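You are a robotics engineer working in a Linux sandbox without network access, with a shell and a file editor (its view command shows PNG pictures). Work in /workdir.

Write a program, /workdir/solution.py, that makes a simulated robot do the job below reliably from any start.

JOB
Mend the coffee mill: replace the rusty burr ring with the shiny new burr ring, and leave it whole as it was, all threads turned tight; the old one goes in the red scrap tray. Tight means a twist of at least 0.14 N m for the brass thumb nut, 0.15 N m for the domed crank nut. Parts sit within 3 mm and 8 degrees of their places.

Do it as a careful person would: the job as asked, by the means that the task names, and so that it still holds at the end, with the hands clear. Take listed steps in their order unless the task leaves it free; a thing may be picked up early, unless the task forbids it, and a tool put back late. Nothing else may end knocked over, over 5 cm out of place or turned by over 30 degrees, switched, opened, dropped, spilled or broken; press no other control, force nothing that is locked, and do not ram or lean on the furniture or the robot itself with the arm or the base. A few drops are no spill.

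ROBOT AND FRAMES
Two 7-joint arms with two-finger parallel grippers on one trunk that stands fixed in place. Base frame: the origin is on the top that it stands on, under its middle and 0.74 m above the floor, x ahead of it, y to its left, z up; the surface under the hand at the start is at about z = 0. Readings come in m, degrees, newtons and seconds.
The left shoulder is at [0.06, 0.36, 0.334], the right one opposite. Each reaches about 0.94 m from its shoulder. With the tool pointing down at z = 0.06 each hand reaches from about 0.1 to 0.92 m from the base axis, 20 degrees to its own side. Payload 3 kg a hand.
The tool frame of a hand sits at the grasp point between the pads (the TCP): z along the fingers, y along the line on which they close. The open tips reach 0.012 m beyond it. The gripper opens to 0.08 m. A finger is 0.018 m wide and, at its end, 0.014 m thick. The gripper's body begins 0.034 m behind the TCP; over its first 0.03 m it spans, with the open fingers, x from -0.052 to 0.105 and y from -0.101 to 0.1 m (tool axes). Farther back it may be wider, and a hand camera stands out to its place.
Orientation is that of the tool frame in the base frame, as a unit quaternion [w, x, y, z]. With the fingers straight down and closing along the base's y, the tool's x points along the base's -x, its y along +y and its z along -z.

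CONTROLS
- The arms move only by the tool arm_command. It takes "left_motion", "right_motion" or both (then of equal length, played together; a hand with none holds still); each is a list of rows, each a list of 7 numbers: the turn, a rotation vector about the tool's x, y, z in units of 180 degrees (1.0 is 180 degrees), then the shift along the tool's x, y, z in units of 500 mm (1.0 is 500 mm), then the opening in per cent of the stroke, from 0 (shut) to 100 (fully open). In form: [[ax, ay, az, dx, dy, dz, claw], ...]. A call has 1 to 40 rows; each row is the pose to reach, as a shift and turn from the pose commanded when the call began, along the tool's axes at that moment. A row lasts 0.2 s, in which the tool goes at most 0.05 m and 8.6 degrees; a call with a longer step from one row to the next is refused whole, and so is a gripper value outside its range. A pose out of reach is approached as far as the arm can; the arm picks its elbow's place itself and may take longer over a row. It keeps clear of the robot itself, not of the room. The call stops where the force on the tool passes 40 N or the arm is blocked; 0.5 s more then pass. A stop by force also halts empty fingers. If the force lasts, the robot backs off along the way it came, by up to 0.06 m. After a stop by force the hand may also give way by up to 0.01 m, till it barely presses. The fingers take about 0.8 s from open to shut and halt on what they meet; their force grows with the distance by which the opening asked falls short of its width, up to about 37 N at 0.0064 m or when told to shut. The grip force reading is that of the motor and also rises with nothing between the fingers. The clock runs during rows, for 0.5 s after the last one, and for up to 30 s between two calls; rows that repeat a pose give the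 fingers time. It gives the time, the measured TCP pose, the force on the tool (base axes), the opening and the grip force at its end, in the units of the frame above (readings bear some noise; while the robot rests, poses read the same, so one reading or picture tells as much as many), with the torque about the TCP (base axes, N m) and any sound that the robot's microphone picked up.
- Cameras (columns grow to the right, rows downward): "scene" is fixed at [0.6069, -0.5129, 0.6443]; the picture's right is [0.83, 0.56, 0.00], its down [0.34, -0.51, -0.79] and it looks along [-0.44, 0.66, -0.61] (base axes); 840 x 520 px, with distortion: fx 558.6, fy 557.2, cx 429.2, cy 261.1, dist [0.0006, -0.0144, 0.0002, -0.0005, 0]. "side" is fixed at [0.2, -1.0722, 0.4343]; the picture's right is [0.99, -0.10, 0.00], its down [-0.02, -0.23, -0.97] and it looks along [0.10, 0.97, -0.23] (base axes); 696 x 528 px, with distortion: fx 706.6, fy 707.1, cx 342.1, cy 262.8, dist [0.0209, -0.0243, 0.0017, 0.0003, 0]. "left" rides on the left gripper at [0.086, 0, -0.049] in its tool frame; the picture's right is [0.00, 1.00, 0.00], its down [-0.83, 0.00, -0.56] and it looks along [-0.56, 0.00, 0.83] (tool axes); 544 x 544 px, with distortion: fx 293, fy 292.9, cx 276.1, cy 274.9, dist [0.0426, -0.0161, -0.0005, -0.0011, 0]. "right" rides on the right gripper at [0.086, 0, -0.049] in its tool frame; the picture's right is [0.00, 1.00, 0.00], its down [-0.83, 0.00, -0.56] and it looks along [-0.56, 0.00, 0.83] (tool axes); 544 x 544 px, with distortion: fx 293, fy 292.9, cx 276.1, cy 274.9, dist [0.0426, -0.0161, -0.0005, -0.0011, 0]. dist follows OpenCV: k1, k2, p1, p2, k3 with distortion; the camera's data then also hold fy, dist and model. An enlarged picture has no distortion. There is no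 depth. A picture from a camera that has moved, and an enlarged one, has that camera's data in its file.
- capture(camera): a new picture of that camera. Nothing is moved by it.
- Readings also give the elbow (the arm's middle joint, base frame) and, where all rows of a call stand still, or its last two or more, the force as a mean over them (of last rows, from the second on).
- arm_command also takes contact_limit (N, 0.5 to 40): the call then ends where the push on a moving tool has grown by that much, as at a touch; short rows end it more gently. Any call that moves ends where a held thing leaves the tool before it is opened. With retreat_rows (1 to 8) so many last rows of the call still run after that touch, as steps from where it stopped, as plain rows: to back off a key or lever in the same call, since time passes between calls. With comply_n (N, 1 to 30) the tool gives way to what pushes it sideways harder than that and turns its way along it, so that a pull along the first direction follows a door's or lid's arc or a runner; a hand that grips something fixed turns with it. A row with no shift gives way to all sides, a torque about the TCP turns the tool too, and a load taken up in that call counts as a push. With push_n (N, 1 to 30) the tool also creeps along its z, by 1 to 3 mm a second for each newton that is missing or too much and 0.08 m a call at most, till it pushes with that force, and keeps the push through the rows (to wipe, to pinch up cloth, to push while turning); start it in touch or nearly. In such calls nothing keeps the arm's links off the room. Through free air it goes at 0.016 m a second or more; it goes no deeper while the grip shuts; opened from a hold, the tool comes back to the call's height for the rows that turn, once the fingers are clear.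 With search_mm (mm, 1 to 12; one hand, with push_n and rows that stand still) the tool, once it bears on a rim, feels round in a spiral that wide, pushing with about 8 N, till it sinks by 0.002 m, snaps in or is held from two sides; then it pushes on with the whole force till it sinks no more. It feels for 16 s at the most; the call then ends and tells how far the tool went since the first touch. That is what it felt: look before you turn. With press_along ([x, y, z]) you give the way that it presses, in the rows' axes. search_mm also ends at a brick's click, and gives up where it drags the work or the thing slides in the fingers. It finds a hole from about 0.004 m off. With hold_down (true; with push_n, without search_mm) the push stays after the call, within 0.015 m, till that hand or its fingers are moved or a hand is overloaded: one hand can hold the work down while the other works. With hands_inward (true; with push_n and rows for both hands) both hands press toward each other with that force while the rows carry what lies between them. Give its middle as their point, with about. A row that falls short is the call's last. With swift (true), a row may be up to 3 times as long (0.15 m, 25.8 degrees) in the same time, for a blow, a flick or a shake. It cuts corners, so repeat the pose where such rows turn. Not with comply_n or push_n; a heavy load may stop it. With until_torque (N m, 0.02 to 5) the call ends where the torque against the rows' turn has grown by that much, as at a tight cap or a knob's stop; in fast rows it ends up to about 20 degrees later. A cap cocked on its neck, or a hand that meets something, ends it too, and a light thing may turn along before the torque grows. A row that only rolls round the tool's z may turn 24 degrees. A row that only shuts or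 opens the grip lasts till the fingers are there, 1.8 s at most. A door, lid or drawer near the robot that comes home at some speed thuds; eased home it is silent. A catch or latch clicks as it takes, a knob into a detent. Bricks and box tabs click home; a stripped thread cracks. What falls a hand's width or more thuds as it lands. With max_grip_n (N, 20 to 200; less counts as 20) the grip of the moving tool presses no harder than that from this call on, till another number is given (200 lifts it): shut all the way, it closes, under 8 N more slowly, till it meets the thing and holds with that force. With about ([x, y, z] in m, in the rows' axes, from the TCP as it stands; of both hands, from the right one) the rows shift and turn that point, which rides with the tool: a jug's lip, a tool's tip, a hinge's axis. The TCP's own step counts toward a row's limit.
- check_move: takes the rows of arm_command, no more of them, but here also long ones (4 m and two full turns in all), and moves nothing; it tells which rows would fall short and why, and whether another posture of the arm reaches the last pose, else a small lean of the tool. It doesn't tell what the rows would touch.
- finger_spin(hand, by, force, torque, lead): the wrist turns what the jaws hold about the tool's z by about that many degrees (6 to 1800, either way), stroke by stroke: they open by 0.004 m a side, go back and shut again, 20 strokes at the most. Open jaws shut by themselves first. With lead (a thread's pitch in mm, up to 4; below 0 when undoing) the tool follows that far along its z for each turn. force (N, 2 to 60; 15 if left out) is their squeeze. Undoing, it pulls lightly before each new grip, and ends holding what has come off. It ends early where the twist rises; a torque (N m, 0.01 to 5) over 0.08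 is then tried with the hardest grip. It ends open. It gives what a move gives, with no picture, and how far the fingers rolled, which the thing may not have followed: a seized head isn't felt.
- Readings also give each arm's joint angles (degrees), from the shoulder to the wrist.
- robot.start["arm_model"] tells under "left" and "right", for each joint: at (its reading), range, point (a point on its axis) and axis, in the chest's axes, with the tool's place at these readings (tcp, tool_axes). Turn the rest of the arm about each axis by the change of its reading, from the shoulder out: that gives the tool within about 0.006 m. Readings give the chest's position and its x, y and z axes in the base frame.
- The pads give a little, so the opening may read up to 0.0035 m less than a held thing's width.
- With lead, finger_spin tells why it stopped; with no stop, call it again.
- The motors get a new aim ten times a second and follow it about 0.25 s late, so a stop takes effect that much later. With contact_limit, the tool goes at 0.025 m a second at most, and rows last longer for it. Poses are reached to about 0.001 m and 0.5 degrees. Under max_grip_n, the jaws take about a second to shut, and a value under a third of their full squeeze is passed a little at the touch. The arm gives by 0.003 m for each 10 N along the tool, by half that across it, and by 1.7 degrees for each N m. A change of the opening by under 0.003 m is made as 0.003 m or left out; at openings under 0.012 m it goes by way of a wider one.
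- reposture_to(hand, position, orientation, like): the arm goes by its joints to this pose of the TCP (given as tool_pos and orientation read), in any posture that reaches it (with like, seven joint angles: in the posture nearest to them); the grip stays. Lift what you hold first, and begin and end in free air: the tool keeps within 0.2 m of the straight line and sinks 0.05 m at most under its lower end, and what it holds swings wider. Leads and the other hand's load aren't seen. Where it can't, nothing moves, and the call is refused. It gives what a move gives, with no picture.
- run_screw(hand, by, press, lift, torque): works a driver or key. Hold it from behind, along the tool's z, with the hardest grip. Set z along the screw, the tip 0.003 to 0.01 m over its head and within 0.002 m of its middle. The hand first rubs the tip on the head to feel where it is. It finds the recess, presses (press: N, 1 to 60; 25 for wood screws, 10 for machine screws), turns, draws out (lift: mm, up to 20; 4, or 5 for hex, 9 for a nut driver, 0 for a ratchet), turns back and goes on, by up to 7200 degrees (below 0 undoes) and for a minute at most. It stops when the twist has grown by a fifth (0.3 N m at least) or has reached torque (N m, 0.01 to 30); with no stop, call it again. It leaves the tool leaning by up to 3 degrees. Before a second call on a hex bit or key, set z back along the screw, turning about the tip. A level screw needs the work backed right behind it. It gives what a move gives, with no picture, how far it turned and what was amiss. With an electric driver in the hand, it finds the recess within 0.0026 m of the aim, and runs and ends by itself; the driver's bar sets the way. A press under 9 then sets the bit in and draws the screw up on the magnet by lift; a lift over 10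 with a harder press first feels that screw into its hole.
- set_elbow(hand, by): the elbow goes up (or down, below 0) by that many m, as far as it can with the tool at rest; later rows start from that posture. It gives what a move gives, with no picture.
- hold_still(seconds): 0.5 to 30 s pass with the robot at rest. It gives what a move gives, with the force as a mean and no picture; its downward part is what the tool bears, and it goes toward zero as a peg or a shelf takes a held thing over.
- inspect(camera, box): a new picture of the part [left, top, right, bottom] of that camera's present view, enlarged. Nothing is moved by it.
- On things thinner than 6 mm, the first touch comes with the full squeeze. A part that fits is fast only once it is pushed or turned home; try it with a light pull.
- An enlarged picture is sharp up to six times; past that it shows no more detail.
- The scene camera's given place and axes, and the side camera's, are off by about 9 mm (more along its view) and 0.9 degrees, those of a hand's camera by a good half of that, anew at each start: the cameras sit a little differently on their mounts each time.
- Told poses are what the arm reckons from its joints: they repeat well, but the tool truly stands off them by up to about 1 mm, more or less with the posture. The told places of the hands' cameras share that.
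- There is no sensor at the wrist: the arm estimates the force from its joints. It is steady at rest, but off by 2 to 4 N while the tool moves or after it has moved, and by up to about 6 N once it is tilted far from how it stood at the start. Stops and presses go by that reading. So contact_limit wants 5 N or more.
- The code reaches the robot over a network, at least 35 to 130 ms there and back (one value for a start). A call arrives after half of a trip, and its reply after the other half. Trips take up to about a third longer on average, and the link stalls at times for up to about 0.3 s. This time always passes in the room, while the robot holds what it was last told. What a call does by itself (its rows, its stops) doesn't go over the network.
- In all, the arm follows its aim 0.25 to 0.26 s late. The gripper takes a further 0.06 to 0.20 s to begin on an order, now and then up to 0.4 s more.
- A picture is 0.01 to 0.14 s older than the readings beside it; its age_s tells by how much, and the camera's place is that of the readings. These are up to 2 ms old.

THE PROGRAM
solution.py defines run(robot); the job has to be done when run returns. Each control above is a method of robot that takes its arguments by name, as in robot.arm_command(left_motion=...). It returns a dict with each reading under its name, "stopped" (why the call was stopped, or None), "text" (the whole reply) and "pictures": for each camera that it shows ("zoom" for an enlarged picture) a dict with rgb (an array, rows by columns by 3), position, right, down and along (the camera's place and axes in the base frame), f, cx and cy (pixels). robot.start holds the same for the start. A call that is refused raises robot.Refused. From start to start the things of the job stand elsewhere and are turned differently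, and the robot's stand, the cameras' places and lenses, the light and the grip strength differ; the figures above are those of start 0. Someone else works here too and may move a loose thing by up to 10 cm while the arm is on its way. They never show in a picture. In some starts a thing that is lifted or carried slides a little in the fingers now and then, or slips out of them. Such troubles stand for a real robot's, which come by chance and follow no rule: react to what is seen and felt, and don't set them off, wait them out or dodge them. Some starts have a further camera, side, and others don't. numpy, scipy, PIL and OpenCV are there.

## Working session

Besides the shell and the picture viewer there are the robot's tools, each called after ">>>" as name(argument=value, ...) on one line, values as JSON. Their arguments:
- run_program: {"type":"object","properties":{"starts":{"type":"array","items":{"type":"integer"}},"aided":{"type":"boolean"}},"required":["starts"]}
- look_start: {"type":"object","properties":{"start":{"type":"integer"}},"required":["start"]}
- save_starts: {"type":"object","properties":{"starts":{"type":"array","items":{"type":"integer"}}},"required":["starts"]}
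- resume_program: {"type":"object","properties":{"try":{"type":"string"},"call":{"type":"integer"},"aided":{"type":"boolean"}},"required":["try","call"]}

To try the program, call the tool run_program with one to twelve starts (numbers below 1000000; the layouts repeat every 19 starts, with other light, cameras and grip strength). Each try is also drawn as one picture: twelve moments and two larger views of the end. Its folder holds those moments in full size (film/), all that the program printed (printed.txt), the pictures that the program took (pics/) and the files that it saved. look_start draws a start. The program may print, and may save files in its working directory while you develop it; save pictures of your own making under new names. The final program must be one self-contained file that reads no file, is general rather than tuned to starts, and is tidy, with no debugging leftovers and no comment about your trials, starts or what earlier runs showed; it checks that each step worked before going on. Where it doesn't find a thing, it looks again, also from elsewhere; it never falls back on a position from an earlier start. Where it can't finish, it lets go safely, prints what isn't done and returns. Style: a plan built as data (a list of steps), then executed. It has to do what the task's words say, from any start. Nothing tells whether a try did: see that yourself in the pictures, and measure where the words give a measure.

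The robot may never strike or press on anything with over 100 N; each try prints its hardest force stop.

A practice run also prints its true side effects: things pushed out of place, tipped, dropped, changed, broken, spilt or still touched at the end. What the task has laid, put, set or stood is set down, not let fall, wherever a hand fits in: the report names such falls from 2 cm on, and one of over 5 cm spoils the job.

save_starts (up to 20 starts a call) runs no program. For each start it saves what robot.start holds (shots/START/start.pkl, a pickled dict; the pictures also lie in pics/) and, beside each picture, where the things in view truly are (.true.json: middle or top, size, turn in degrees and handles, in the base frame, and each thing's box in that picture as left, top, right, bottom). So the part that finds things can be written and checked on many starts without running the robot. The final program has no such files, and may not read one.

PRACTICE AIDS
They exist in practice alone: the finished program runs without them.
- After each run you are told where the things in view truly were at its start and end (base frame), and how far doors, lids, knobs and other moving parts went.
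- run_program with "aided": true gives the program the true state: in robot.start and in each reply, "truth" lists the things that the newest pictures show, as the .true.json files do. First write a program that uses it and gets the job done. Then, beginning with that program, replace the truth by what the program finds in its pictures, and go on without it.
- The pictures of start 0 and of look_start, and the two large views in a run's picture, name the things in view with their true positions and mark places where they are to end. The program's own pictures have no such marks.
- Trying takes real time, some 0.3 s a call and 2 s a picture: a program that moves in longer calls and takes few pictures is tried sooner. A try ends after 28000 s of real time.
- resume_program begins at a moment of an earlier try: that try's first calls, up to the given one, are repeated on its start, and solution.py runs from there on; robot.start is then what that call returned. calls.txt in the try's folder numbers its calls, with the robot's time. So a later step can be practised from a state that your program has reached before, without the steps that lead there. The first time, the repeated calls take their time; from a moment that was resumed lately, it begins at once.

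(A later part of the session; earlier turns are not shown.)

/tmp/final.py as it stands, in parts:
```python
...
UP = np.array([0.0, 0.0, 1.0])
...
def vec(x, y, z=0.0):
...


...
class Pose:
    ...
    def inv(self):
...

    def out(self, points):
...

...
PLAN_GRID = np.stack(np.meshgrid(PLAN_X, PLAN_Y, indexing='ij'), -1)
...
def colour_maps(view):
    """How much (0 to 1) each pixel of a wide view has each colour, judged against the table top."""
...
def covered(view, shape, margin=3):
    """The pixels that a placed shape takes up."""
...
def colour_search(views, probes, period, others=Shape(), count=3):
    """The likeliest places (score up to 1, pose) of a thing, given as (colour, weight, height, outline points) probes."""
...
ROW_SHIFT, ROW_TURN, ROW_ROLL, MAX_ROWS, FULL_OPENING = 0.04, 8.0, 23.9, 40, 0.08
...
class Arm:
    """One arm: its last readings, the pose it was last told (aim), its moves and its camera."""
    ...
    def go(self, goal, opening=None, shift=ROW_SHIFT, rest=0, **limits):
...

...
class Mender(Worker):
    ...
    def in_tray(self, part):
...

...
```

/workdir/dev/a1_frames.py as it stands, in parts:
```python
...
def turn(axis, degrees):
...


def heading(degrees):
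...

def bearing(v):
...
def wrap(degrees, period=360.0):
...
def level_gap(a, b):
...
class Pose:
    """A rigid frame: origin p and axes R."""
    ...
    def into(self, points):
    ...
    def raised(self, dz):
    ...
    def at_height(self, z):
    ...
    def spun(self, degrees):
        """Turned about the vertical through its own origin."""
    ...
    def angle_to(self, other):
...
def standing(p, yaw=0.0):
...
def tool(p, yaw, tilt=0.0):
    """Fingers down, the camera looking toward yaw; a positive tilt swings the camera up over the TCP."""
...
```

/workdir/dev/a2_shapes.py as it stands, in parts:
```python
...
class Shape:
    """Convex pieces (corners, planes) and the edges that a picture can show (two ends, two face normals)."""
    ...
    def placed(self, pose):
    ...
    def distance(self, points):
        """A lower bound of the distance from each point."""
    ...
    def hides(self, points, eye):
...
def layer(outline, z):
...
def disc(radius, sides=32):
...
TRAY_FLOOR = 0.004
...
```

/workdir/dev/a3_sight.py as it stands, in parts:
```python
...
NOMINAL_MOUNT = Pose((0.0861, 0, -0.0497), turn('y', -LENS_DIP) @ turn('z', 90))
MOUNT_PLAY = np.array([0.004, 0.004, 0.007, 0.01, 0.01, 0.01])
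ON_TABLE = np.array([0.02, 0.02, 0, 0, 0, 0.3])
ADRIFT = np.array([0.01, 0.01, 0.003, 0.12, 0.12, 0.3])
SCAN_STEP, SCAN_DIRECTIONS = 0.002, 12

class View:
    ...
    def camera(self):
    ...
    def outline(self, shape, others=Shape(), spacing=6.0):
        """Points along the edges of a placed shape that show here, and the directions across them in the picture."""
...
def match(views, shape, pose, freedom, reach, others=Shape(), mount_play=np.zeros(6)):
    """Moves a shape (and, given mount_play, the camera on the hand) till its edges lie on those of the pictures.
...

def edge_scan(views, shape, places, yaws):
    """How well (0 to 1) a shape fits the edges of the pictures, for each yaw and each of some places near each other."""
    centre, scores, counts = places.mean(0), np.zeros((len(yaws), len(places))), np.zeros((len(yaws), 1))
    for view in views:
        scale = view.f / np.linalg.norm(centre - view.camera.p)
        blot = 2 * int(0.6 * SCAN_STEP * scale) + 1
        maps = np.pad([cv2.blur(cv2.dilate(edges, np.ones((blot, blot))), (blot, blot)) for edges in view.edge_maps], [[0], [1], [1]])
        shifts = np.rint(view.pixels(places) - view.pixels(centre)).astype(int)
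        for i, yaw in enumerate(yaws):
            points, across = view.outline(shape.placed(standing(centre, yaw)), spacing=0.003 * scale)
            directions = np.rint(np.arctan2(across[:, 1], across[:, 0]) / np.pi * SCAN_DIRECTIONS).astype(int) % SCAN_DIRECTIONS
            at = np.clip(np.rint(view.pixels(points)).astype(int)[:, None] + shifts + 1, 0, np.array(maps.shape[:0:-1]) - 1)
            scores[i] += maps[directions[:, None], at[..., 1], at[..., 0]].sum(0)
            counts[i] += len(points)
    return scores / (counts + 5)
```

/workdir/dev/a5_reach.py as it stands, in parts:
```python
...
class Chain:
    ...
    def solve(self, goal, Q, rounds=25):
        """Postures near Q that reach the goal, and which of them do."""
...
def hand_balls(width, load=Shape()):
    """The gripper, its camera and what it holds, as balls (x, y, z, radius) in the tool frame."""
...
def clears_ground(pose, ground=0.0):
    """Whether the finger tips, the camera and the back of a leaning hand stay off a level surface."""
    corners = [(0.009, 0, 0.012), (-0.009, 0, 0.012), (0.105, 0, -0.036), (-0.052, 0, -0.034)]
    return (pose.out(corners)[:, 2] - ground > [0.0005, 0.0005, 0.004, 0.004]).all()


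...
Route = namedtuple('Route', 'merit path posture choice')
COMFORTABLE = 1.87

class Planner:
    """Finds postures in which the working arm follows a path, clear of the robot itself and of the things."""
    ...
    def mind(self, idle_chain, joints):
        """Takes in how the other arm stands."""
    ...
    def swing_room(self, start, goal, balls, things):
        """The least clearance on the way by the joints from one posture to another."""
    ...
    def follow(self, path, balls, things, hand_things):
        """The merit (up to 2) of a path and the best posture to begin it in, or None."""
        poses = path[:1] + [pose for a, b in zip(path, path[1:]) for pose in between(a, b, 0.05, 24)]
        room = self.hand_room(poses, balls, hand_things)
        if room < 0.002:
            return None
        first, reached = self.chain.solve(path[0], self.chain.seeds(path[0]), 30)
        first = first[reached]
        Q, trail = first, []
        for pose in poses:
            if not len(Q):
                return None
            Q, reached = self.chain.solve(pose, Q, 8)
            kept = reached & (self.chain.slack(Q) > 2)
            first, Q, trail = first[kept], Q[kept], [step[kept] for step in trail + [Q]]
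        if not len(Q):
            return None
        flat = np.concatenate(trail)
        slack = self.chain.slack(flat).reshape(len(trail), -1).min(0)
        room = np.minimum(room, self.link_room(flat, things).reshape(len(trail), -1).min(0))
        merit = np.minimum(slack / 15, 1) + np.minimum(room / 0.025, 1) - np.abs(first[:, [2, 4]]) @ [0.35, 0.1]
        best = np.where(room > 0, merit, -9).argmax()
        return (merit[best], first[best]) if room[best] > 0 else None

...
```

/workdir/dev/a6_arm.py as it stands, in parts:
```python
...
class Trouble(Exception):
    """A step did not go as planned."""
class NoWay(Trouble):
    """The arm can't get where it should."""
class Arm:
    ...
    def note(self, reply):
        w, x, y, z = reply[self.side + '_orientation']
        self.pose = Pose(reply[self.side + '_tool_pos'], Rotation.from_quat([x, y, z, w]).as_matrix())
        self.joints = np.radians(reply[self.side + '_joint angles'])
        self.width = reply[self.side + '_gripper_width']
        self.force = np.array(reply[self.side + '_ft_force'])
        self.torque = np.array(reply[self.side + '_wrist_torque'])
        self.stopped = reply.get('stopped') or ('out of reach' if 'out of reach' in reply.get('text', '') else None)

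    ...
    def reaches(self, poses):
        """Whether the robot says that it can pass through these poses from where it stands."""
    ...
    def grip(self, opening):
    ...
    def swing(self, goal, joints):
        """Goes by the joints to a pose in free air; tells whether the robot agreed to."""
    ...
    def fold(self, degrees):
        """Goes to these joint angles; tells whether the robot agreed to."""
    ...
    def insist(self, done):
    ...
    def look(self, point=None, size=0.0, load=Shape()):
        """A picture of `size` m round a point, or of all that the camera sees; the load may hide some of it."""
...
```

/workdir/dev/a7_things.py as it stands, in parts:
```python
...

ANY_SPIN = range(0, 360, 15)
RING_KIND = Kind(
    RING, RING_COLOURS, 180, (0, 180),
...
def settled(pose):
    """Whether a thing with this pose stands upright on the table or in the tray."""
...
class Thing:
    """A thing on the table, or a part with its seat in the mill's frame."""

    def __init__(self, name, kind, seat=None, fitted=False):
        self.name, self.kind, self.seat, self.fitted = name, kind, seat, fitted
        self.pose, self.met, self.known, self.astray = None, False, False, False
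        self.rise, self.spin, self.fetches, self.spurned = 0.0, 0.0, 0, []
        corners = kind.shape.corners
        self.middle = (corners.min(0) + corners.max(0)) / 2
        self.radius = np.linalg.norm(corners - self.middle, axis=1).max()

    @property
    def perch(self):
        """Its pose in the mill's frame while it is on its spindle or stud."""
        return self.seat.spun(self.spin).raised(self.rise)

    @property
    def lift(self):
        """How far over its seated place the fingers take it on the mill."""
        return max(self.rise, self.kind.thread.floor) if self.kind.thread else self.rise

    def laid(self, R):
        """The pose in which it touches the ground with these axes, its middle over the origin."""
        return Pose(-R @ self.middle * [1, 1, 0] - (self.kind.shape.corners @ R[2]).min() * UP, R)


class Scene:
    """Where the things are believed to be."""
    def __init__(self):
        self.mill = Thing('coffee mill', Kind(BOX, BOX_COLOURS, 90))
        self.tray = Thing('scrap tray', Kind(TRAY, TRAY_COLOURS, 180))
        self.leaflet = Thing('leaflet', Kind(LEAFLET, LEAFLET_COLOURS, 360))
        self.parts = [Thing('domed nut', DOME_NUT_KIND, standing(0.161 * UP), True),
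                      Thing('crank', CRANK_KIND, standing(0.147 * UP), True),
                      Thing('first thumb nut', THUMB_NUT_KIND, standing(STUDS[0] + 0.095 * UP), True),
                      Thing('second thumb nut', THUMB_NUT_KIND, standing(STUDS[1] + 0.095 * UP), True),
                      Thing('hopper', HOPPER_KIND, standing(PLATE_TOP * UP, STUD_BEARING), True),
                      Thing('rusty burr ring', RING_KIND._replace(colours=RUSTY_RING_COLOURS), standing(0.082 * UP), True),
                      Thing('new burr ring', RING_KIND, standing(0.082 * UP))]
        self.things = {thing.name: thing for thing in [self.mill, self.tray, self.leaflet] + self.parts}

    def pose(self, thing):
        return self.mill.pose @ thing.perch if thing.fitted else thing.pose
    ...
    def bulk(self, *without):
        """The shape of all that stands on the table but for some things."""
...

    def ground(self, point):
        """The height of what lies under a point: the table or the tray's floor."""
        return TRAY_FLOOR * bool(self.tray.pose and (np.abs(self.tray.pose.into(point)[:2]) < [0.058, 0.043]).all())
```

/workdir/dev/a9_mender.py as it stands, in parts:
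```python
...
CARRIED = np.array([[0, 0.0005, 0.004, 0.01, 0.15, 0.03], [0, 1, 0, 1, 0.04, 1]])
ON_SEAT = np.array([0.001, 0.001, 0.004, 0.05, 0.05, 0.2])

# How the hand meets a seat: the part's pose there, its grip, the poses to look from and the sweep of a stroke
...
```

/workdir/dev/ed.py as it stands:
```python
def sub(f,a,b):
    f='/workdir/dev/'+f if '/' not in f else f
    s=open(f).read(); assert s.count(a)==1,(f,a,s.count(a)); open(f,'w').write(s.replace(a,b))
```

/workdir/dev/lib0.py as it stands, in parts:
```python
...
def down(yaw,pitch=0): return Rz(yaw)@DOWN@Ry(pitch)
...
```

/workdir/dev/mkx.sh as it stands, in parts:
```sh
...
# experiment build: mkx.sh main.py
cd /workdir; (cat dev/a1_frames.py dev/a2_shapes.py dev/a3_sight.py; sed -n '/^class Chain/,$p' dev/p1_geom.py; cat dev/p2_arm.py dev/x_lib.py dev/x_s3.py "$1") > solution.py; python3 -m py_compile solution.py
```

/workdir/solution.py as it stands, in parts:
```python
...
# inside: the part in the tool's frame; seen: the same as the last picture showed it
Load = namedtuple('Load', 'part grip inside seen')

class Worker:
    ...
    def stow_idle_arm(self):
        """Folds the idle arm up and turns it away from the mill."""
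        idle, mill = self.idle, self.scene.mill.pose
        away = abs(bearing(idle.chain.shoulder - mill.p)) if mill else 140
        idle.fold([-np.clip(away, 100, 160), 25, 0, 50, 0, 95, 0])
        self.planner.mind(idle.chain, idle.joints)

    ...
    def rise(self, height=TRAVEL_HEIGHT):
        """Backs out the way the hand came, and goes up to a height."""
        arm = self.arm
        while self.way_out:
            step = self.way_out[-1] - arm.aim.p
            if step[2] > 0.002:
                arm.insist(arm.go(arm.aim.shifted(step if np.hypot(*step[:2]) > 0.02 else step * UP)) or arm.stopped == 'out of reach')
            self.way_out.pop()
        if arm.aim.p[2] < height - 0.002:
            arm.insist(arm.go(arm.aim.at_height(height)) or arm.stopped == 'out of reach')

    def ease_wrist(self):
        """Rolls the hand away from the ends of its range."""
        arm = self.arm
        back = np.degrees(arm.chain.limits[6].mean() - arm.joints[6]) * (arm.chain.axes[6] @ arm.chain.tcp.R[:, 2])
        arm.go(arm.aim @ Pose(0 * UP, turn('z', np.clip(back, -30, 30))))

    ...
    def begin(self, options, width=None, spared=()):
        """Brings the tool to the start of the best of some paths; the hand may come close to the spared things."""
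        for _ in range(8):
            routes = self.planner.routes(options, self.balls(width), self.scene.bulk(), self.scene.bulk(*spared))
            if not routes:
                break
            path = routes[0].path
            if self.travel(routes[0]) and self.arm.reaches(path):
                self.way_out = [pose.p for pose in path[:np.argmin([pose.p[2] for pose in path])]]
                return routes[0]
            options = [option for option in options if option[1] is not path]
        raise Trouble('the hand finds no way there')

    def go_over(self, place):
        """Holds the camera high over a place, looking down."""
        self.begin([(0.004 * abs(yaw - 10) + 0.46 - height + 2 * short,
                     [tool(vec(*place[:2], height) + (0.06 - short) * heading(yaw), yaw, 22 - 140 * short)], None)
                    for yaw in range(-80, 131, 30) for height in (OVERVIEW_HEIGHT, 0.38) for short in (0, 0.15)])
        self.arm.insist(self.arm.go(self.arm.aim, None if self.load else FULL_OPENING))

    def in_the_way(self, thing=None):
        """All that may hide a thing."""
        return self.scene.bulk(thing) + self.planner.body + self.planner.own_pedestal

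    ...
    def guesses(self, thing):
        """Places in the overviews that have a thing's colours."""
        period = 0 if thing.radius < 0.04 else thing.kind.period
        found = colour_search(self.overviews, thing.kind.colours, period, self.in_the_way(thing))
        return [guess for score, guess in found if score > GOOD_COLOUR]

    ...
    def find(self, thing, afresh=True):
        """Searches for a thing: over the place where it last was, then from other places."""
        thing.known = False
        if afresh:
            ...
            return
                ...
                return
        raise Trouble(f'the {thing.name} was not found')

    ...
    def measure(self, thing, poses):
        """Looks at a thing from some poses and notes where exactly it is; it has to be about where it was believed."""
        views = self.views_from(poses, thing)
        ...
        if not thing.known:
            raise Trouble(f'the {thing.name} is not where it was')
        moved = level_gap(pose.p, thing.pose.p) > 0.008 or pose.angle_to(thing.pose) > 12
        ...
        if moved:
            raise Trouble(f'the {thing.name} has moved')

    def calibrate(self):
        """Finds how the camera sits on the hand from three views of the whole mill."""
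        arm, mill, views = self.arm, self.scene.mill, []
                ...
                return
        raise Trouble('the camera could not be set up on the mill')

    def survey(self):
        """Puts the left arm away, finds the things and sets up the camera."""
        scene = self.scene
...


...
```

```bash
cd /workdir; cat > /tmp/e1.py <<'EOF'
exec(open('/workdir/dev/ed.py').read())
# sight
sub('a3_sight.py',"SCAN_STEP, SCAN_DIRECTIONS = 0.002, 12","ON_SEAT = np.array([0.001, 0.001, 0.004, 0.05, 0.05, 0.2])\nSCAN_DIRECTIONS = 12")
sub('a3_sight.py','''def edge_scan(views, shape, places, yaws):
    """How well (0 to 1) a shape fits the edges of the pictures, for each yaw and each of some places near each other."""''',
'''def edge_scan(views, shape, places, yaws, step):
    """Tries a shape at each yaw and each of some places, a step apart; gives the best score (0 to 1) and its pose."""''')
sub('a3_sight.py',"blot = 2 * int(0.6 * SCAN_STEP * scale) + 1","blot = 2 * int(0.6 * step * scale) + 1")
sub('a3_sight.py',"spacing=0.003 * scale)","spacing=1.5 * step * scale)")
sub('a3_sight.py',"    return scores / (counts + 5)","""    scores /= counts + 5
    yaw, place = np.unravel_index(scores.argmax(), scores.shape)
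    return scores[yaw, place], standing(places[place], yaws[yaw])""")
# reach
sub('a5_reach.py','''    corners = [(0.009, 0, 0.012), (-0.009, 0, 0.012), (0.105, 0, -0.036), (-0.052, 0, -0.034)]
    return (pose.out(corners)[:, 2] - ground > [0.0005, 0.0005, 0.004, 0.004]).all()''',
'''    tips = pose.out([(0.009, 0, 0.012), (-0.009, 0, 0.012)])
    body = pose.out([(0.105, 0, -0.036), (-0.052, 0, -0.034), (0, 0.1, -0.034), (0, -0.1, -0.034)])
    return tips[:, 2].min() > ground + 0.0005 and body[:, 2].min() > ground + 0.004''')
sub('a5_reach.py',"Whether the finger tips, the camera and the back of a leaning hand stay off","Whether the finger tips, the camera and the body of a leaning hand stay off")
# things
sub('a7_things.py',"""        self.rise, self.spin, self.fetches, self.spurned = 0.0, 0.0, 0, []""","""        self.rise, self.askew, self.shifts, self.spurned = 0.0, SQUARELY, 0, []""")
sub('a7_things.py',"return self.seat.spun(self.spin).raised(self.rise)","return (self.seat @ self.askew).raised(self.rise)")
sub('a7_things.py',"ANY_SPIN = range(0, 360, 15)\n","ANY_SPIN, SQUARELY = range(0, 360, 15), Pose(0 * UP)\n")
sub('a7_things.py','''    """A thing on the table, or a part with its seat in the mill's frame."""
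''','''    """A thing on the table, or a part with its seat in the mill's frame.

    A part is fitted while it is on its spindle or stud, where it may stand askew or at a rise over its seat.
    It is astray from a fall till it has been seen standing upright again.
    """
''')
sub('a7_things.py','''    def ground(self, point):
        """The height of what lies under a point: the table or the tray's floor."""
        return TRAY_FLOOR * bool(self.tray.pose and (np.abs(self.tray.pose.into(point)[:2]) < [0.058, 0.043]).all())''',
'''    def in_tray(self, points):
        return (np.abs(self.tray.pose.into(points)) < [0.055, 0.04, 0.03]).all(-1)''')
EOF
python3 /tmp/e1.py
cat > dev/a8_worker.py <<'EOF'


# ---------------------------------------------------------------- moving about

TRAVEL_HEIGHT, OVERVIEW_HEIGHT, HOVER = 0.26, 0.46, 0.06
READY = [0, -15, 0, 105, 0, 90, 0]

# inside: the part in the tool's frame; seen: the same as the last picture showed it
Load = namedtuple('Load', 'part grip inside seen')


class Mover:
    """Gets the working arm about the table, with the other one out of its way."""

    def __init__(self, robot):
        self.arm, self.idle = self.right, self.left = Arm(robot, 'right'), Arm(robot, 'left')
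        self.scene, self.planner = Scene(), Planner(self.arm.chain)
        self.load, self.way_out = None, []

    @property
    def load_shape(self):
        return self.load.part.kind.shape.placed(self.load.inside) if self.load else Shape()

    def balls(self, width=None):
        return hand_balls(self.arm.width if width is None else width, self.load_shape)

    def stow_idle_arm(self):
        """Folds the idle arm up and turns it away from the mill."""
        idle, mill = self.idle, self.scene.mill.pose
        away = abs(bearing(idle.chain.shoulder - mill.p)) if mill else 140
        idle.fold([-np.clip(away, 100, 160), 25, 0, 50, 0, 95, 0])
        self.planner.mind(idle.chain, idle.joints)

    def change_arms(self):
        self.rise(0.4)
        self.arm.fold(READY)
        self.arm, self.idle, self.planner = self.idle, self.arm, Planner(self.idle.chain)
        self.stow_idle_arm()
        self.arm.fold(READY)

    def rise(self, height=TRAVEL_HEIGHT):
        """Backs out the way the hand came, and goes up to a height."""
        arm = self.arm
        while self.way_out:
            step = self.way_out[-1] - arm.aim.p
            if step[2] > 0.002:
                arm.insist(arm.go(arm.aim.shifted(step if np.hypot(*step[:2]) > 0.02 else step * UP)) or arm.stopped == 'out of reach')
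            self.way_out.pop()
        if arm.aim.p[2] < height - 0.002:
            arm.insist(arm.go(arm.aim.at_height(height)) or arm.stopped == 'out of reach')

    def ease_wrist(self):
        """Rolls the hand away from the ends of its range."""
        arm = self.arm
        back = np.degrees(arm.chain.limits[6].mean() - arm.joints[6]) * (arm.chain.axes[6] @ arm.chain.tcp.R[:, 2])
        arm.go(arm.aim @ Pose(0 * UP, turn('z', np.clip(back, -30, 30))))

    def swings(self, route):
        """Ways by the joints to a pose over the start of a route, as (room, height, pose, posture), the roomy ones first."""
        arm, chain, things, swings = self.arm, self.arm.chain, self.scene.bulk(), []
        for aside, height in product((0, 0.08), TRAVEL_HEIGHT + np.array([0, 0.06, 0.12, 0.18])):
            over = route.path[0].at_height(max(height, route.path[0].p[2])).shifted(aside * heading(-50))
            start, up = chain.solve(arm.aim.at_height(max(height, arm.aim.p[2])), arm.joints[None])
            goal, reached = chain.solve(over, route.posture[None])
            if up[0] and reached[0]:
                swings.append((self.planner.swing_room(start[0], goal[0], self.balls(), things), height, over, goal[0]))
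        return sorted(swings, key=lambda swing: -min(swing[0], 0.03))

    def travel(self, route):
        """Goes up, over the things and to the first pose of a route; a wide swing is made in stages."""
        arm = self.arm
        self.rise()
        for stages in (1, 3):
            swings = self.swings(route)
            for _, height, over, posture in swings if stages == 1 else [swing for swing in swings[:1] if swing[0] > 0.015]:
                self.rise(height)
                stops = np.degrees(np.linspace(arm.joints, posture, stages + 1)[1:-1])
                if all(arm.fold(stop) and not arm.stopped for stop in stops) and arm.swing(over, posture):
                    arm.insist(not arm.stopped)
                    return arm.go(route.path[0]) or arm.insist(arm.stopped == 'out of reach')
        self.rise(min(arm.aim.p[2] + 0.04, OVERVIEW_HEIGHT))
        self.ease_wrist()
        return False

    def routes(self, options, width=None, spared=()):
        """The usable ones of some paths, best first; the hand may come close to the spared things."""
        return self.planner.routes(options, self.balls(width), self.scene.bulk(), self.scene.bulk(*spared))

    def ease(self, options, width=None, spared=()):
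        """The merit of the best of some paths."""
        return max((route.merit for route in self.routes(options, width, spared)), default=HOPELESS)

    def begin(self, options, width=None, spared=()):
        """Brings the tool to the start of the best of some paths, and gives that route."""
        for _ in range(8):
            routes = self.routes(options, width, spared)
            if not routes:
                break
            path = routes[0].path
            if self.travel(routes[0]) and self.arm.reaches(path):
                self.way_out = [pose.p for pose in path[:np.argmin([pose.p[2] for pose in path])]]
                return routes[0]
            options = [option for option in options if option[1] is not path]
        raise NoWay('the hand finds no way there')


# ---------------------------------------------------------------- looking for things

OVERVIEW_PLACES = [vec(0.27, -0.15), vec(0.27, 0.19), vec(0.42, 0.0), vec(0.2, 0.03), vec(0.4, 0.36), vec(0.42, -0.36)]
GOOD_COLOUR, GOOD_MATCH, SURE_MATCH = 0.7, 0.33, 0.53
ROUND_ON_TABLE = ON_TABLE * [1, 1, 1, 1, 1, 0]
SEARCH_REACH = 0.07
LEDGES = (0.092, 0.144)


def on_mill(point):
    return point[2] > 0.06


class Finder(Mover):
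    """Keeps the scene up to date with the camera of the working hand."""

    def __init__(self, robot):
        super().__init__(robot)
        self.overviews, self.bare = [], np.zeros(PLAN_GRID.shape[:2], bool)

    def go_over(self, place):
        """Holds the camera high over a place, looking down."""
        self.begin([(0.004 * abs(yaw - 10) + 0.46 - height + 2 * short,
                     [tool(vec(*place[:2], height) + (0.06 - short) * heading(yaw), yaw, 22 - 140 * short)], None)
                    for yaw in range(-80, 131, 30) for height in (OVERVIEW_HEIGHT, 0.38) for short in (0, 0.15)])
        self.arm.insist(self.arm.go(self.arm.aim, None if self.load else FULL_OPENING))

    def add_overview(self, place):
        self.go_over(place)
        self.overviews.append(self.arm.look(load=self.load_shape))

    def in_the_way(self, thing):
        """All that may hide a thing."""
        return self.scene.bulk(thing) + self.planner.body + self.planner.own_pedestal

    def look_at(self, thing, pose=None):
        return self.arm.look((pose or self.scene.pose(thing)).out(thing.middle), 1.7 * thing.radius + 0.03, self.load_shape)

    def views_from(self, poses, look):
        views = []
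        for pose in poses:
            self.arm.insist(self.arm.go(pose, rest=1))
            views.append(look())
        return views

    def best_match(self, thing, views, guesses, reach):
        """The pose near one of the guesses that the pictures bear out best, and its support."""
        shape, others = self.scene.shape(thing), self.in_the_way(thing)

        def fit(guess, reach):
            if settled(guess):
                return match(views, shape, guess, ON_TABLE if thing.kind.period else ROUND_ON_TABLE, reach, others)
            level = standing(guess.out(thing.middle))
            found, support = match(views, shape.placed(level.inv() @ guess), level, ADRIFT, reach, others)
            return found @ level.inv() @ guess, support

        return fit(max((fit(guess, reach) for guess in guesses), key=lambda found: found[1])[0], 0.002)

    def guesses(self, thing, least=GOOD_COLOUR):
        """Places in the overviews that have a thing's colours."""
        period = 0 if thing.radius < 0.04 else thing.kind.period
        found = colour_search(self.overviews, thing.kind.colours, period, self.in_the_way(thing))
        return [guess for score, guess in found if score > least]

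    def identify(self, thing, guess):
        """Looks closely at a place and notes the thing's pose if it stands there."""
        self.go_over(guess.p)
        period = thing.kind.period or 360
        spins = range(0, period, 20) if thing.kind.period and thing.radius < 0.04 else range(0, 360, period)
        if thing.met and thing.radius > 0.04:
            spins = [thing.pose.yaw - guess.yaw + wrap(guess.yaw - thing.pose.yaw, period)]
        pose, support = self.best_match(thing, [self.look_at(thing, guess)], [guess.spun(spin) for spin in spins], 0.007)
        if support > GOOD_MATCH:
            thing.pose, thing.known, thing.met = pose, True, True
        return thing.known

    def seek(self, thing, afresh):
        """Searches for an upright thing: over the place where it last was, then from other places."""
        if afresh:
            self.overviews = []
        if thing.met and self.identify(thing, thing.pose):
            return
        for place in [None] * (not afresh) + ([thing.pose.p] if thing.pose else []) + OVERVIEW_PLACES:
            if place is not None:
                self.add_overview(place)
            if any(self.identify(thing, guess) for guess in self.guesses(thing)):
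                return

    def find(self, thing, afresh=True):
        thing.known = False
        if not thing.astray:
            self.seek(thing, afresh)
        if not thing.known and thing.met and thing.kind.fallen:
            self.hunt(thing)
        if not thing.known:
            raise Trouble(f'the {thing.name} was not found')

    def measure(self, thing, poses):
        """Looks at a thing from some poses and notes where exactly it is; it has to be about where it was believed."""
        views, believed = self.views_from(poses, partial(self.look_at, thing)), thing.pose
        pose, support = self.best_match(thing, views, [believed], 0.005)
        if support < SURE_MATCH:
            shifted = [believed.shifted(0.007 * heading(way)).spun(spin) for way in range(0, 360, 90) for spin in (-6, 6)]
            pose, support = self.best_match(thing, views, [pose] + shifted, 0.007)
        if thing.astray or thing.kind.fallen and support < SURE_MATCH:
            other = self.locate(thing, views, believed.out(thing.middle), 0.015)
            pose, support = other if other[1] > support + 0.08 else (pose, support)
        thing.known = support > GOOD_MATCH
        if not thing.known:
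            raise Trouble(f'the {thing.name} is not where it was')
        thing.pose, thing.astray = pose, not settled(pose)
        if np.linalg.norm(pose.p - believed.p) > 0.008 or pose.angle_to(believed) > 12 or settled(pose) != settled(believed):
            raise Trouble(f'the {thing.name} has moved')

    # ---- parts that have fallen

    def resting_places(self, part, spot, reach):
        """Patches of points round a spot, on the table or up on the mill, each with a way in which a part could lie there."""
        others, step = self.in_the_way(part), part.radius / 10
        offsets = np.arange(-reach, reach + step, step)
        strips = np.array_split(offsets, 1 + len(offsets) // 24)
        for xs, ys, level in product(strips, strips, LEDGES if on_mill(spot) else [0]):
            points = layer(spot[:2] + list(product(xs, ys)), level)
            points[:, 2] += TRAY_FLOOR * self.scene.in_tray(points)
            points = points[(others.distance(points + 0.01 * UP) > 0.004) & ((others.distance(points - 0.005 * UP) < 0.006) | (not level))]
            for tip, roll in [(0, 0), *part.kind.fallen.rests] if len(points) else []:
                yield points, part.laid(turn('y', tip) @ turn('z', roll))
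        if on_mill(spot):
            near = np.arange(-0.006, 0.0061, 0.002)
            yield (self.scene.mill.pose @ part.seat).out(list(product(near, near, np.arange(0, 0.021, 0.002)))), SQUARELY

    def locate(self, part, views, spot, reach):
        """The likeliest pose of a part round a spot, however it lies, and its support."""
        shape, others, step, rough, found = part.kind.shape, self.in_the_way(part), part.radius / 10, [], []
        for points, laid in self.resting_places(part, spot, reach):
            yaws = range(0, 360, 10) if part.kind.period or 1 < laid.tilt < 179 else [0]
            score, place = edge_scan(views, shape.placed(laid), points, yaws, step)
            rough.append((score, place @ laid))
        guesses = [guess for _, guess in sorted(rough, key=lambda item: -item[0])[:8]]
        for guess in guesses + [guess.raised(0.005) for guess in guesses if settled(guess)]:
            pose, support = self.best_match(part, views, [guess], 2 * step)
            shown, whole = (sum(len(view.outline(shape.placed(pose), cover)[0]) for view in views) for cover in (others, Shape()))
            found.append((pose, support * np.sqrt(shown / (whole + 1))))
        return max(found, key=lambda item: item[1] + 0.06 * settled(item[0]), default=(None, 0.0))

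    def views_round(self, part, spot):
        """Two slanting pictures of the ground round a spot, from sides on which little hides it."""
        others, options = self.in_the_way(part), []
        probes = spot + layer(np.r_[disc(0.02, 6), disc(0.05, 10)], 0.01)
        probes = probes[others.distance(probes) > 0]
        for back, first, (drawback, apart) in product((0.12, 0.04), range(0, 360, 30), ((0, 90), (0.1, 60), (0.5, 30))):
            path = [tool(spot * [1, 1, 0.5] + TRAVEL_HEIGHT * UP - back * heading(yaw), yaw) for yaw in (first, first + apart)]
            hidden = sum(others.hides(probes, (pose @ self.arm.mount).p).sum() for pose in path)
            options.append((drawback + 3 * (0.12 - back) + 0.15 * hidden, path, None))
        path = self.begin(options, FULL_OPENING).path
        self.arm.insist(self.arm.grip(FULL_OPENING))
        return self.views_from(path, partial(self.arm.look, spot, 2 * (SEARCH_REACH + part.radius)))

    def spots_to_search(self, part):
        """Where a lost part may be: on the mill or under the place of its fall, where its colours show, or farther round."""
        mill, lost_at = self.scene.mill.pose.p, part.pose.out(part.middle) * [1, 1, 0]
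        if level_gap(lost_at, mill) < 0.13:
            yield mill + 0.11 * UP
        yield lost_at
        self.overviews = []
        for place in [lost_at] + OVERVIEW_PLACES[:2]:
            with suppress(NoWay):
                self.add_overview(place)
        yield from [guess.out(part.middle) * [1, 1, 0] for guess in self.guesses(part, 0.5)]
        yield from [lost_at + 0.12 * heading(way) for way in range(0, 360, 60)]

    def hunt(self, part):
        """Searches for a part that may lie any way up, and notes how it lies if it is found."""
        pose, support, part.astray = None, GOOD_MATCH, True
        for spot in self.spots_to_search(part):
            with suppress(NoWay):
                found = self.locate(part, self.views_round(part, spot), spot, SEARCH_REACH)
                pose, support = found if found[1] > support else (pose, support)
            if support > SURE_MATCH:
                break
        if pose:
            part.pose, part.known = pose, True
            off = (self.scene.mill.pose @ part.seat).inv() @ pose
            if np.hypot(*off.p[:2]) < 0.011 and -0.004 < off.p[2] < (0.009 if part.kind.thread else 0.025) and off.tilt < 20:
                part.note_perch(off)

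    # ---- the first look round

    def calibrate(self):
        """Finds how the camera sits on the hand from three views of the whole mill."""
        arm, mill = self.arm, self.scene.mill
        facing = bearing(mill.pose.p - arm.chain.shoulder)
        route = self.begin([(0.002 * abs(first + 30) + 0.01 * (70 - step) + 2 * (height - 0.24),
                             [tool(mill.pose.p + height * UP, facing + first + i * step) for i in range(3)], None)
                            for first in range(-90, 61, 30) for step in (70, 50) for height in (0.24, 0.29)])
        views = self.views_from(route.path, partial(arm.look, mill.pose.p + 0.12 * UP, 0.23))
        for shift in [0 * UP] + [reach * heading(way) for reach in (0.008, 0.016) for way in range(0, 360, 60)]:
            fits = []
            for spin in range(0, 360, 90) if arm is self.right else [0]:
                pose = mill.pose.shifted(shift).spun(spin)
                for view in views:
                    view.mount = NOMINAL_MOUNT
                for reach in (0.024, 0.012, 0.004):
                    pose, support = match(views, self.scene.shape(mill), pose, ON_TABLE, reach, mount_play=MOUNT_PLAY)
                fits.append((support, pose, views[0].mount))
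            support, pose, mount = max(fits, key=lambda fit: fit[0])
            if support > 0.55:
                mill.pose, arm.mount = pose if arm is self.right else mill.pose, mount
                return
        raise Trouble('the camera could not be set up on the mill')

    def survey(self):
        """Puts the left arm away, finds the things and sets up the camera."""
        scene = self.scene
        if not self.overviews:
            self.idle.go(self.idle.aim.raised(0.06))
            self.rise(0.44)
            self.stow_idle_arm()
        self.overviews, scene.mill.met = [], False
        for place in OVERVIEW_PLACES:
            self.add_overview(place)
            for thing in (scene.mill, scene.leaflet):
                thing.pose = (self.guesses(thing) or [None])[0]
            if len(self.overviews) > 1 and scene.mill.pose and scene.leaflet.pose:
                break
        self.find(scene.mill, afresh=False)
        self.stow_idle_arm()
        self.calibrate()
        scene.first_yaw = scene.mill.pose.yaw
        for view in self.overviews:
            view.mount = self.arm.mount
            bare = (colour_maps(view)['bare'] > 0.5) & ~covered(view, view.hand)
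            pixels = view.pixels(np.dstack([PLAN_GRID, np.zeros(self.bare.shape)])).astype(np.float32)
            self.bare |= cv2.remap(bare.astype(np.uint8), pixels, None, cv2.INTER_NEAREST) > 0
        scene.leaflet.pose = (self.guesses(scene.leaflet) or [scene.leaflet.pose])[0]
        self.find(scene.tray, afresh=False)
        self.find(scene.things['new burr ring'], afresh=False)
EOF
cat > /tmp/e2.py <<'EOF'
exec(open('/workdir/dev/ed.py').read())
sub('a5_reach.py',"COMFORTABLE = 1.87","COMFORTABLE, HOPELESS = 1.87, -9.0")
sub('a5_reach.py',"np.where(room > 0, merit, -9)","np.where(room > 0, merit, HOPELESS)")
sub('a7_things.py',"""        self.things = {thing.name: thing for thing in [self.mill, self.tray, self.leaflet] + self.parts}
""","""        self.things = {thing.name: thing for thing in [self.mill, self.tray, self.leaflet] + self.parts}
        self.first_yaw = None
""")
sub('a7_things.py','''    def laid(self, R):''','''    def note_perch(self, off):
        """Notes that it is on its spindle or stud, at this pose against its seat."""
        yaw = wrap(off.yaw, self.kind.period) if self.kind.period else 0.0
        seated = np.hypot(*off.p[:2]) < 0.004 and off.p[2] < 0.0045 and off.tilt < 7 and abs(yaw) < 15
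        self.fitted, self.astray, self.rise = True, False, 0.0 if seated else max(off.p[2], 0.001)
        self.askew = SQUARELY if seated or self.kind.thread else standing(off.p * [1, 1, 0], yaw)

    def laid(self, R):''')
EOF
python3 /tmp/e2.py
```

```text
(no output)
```

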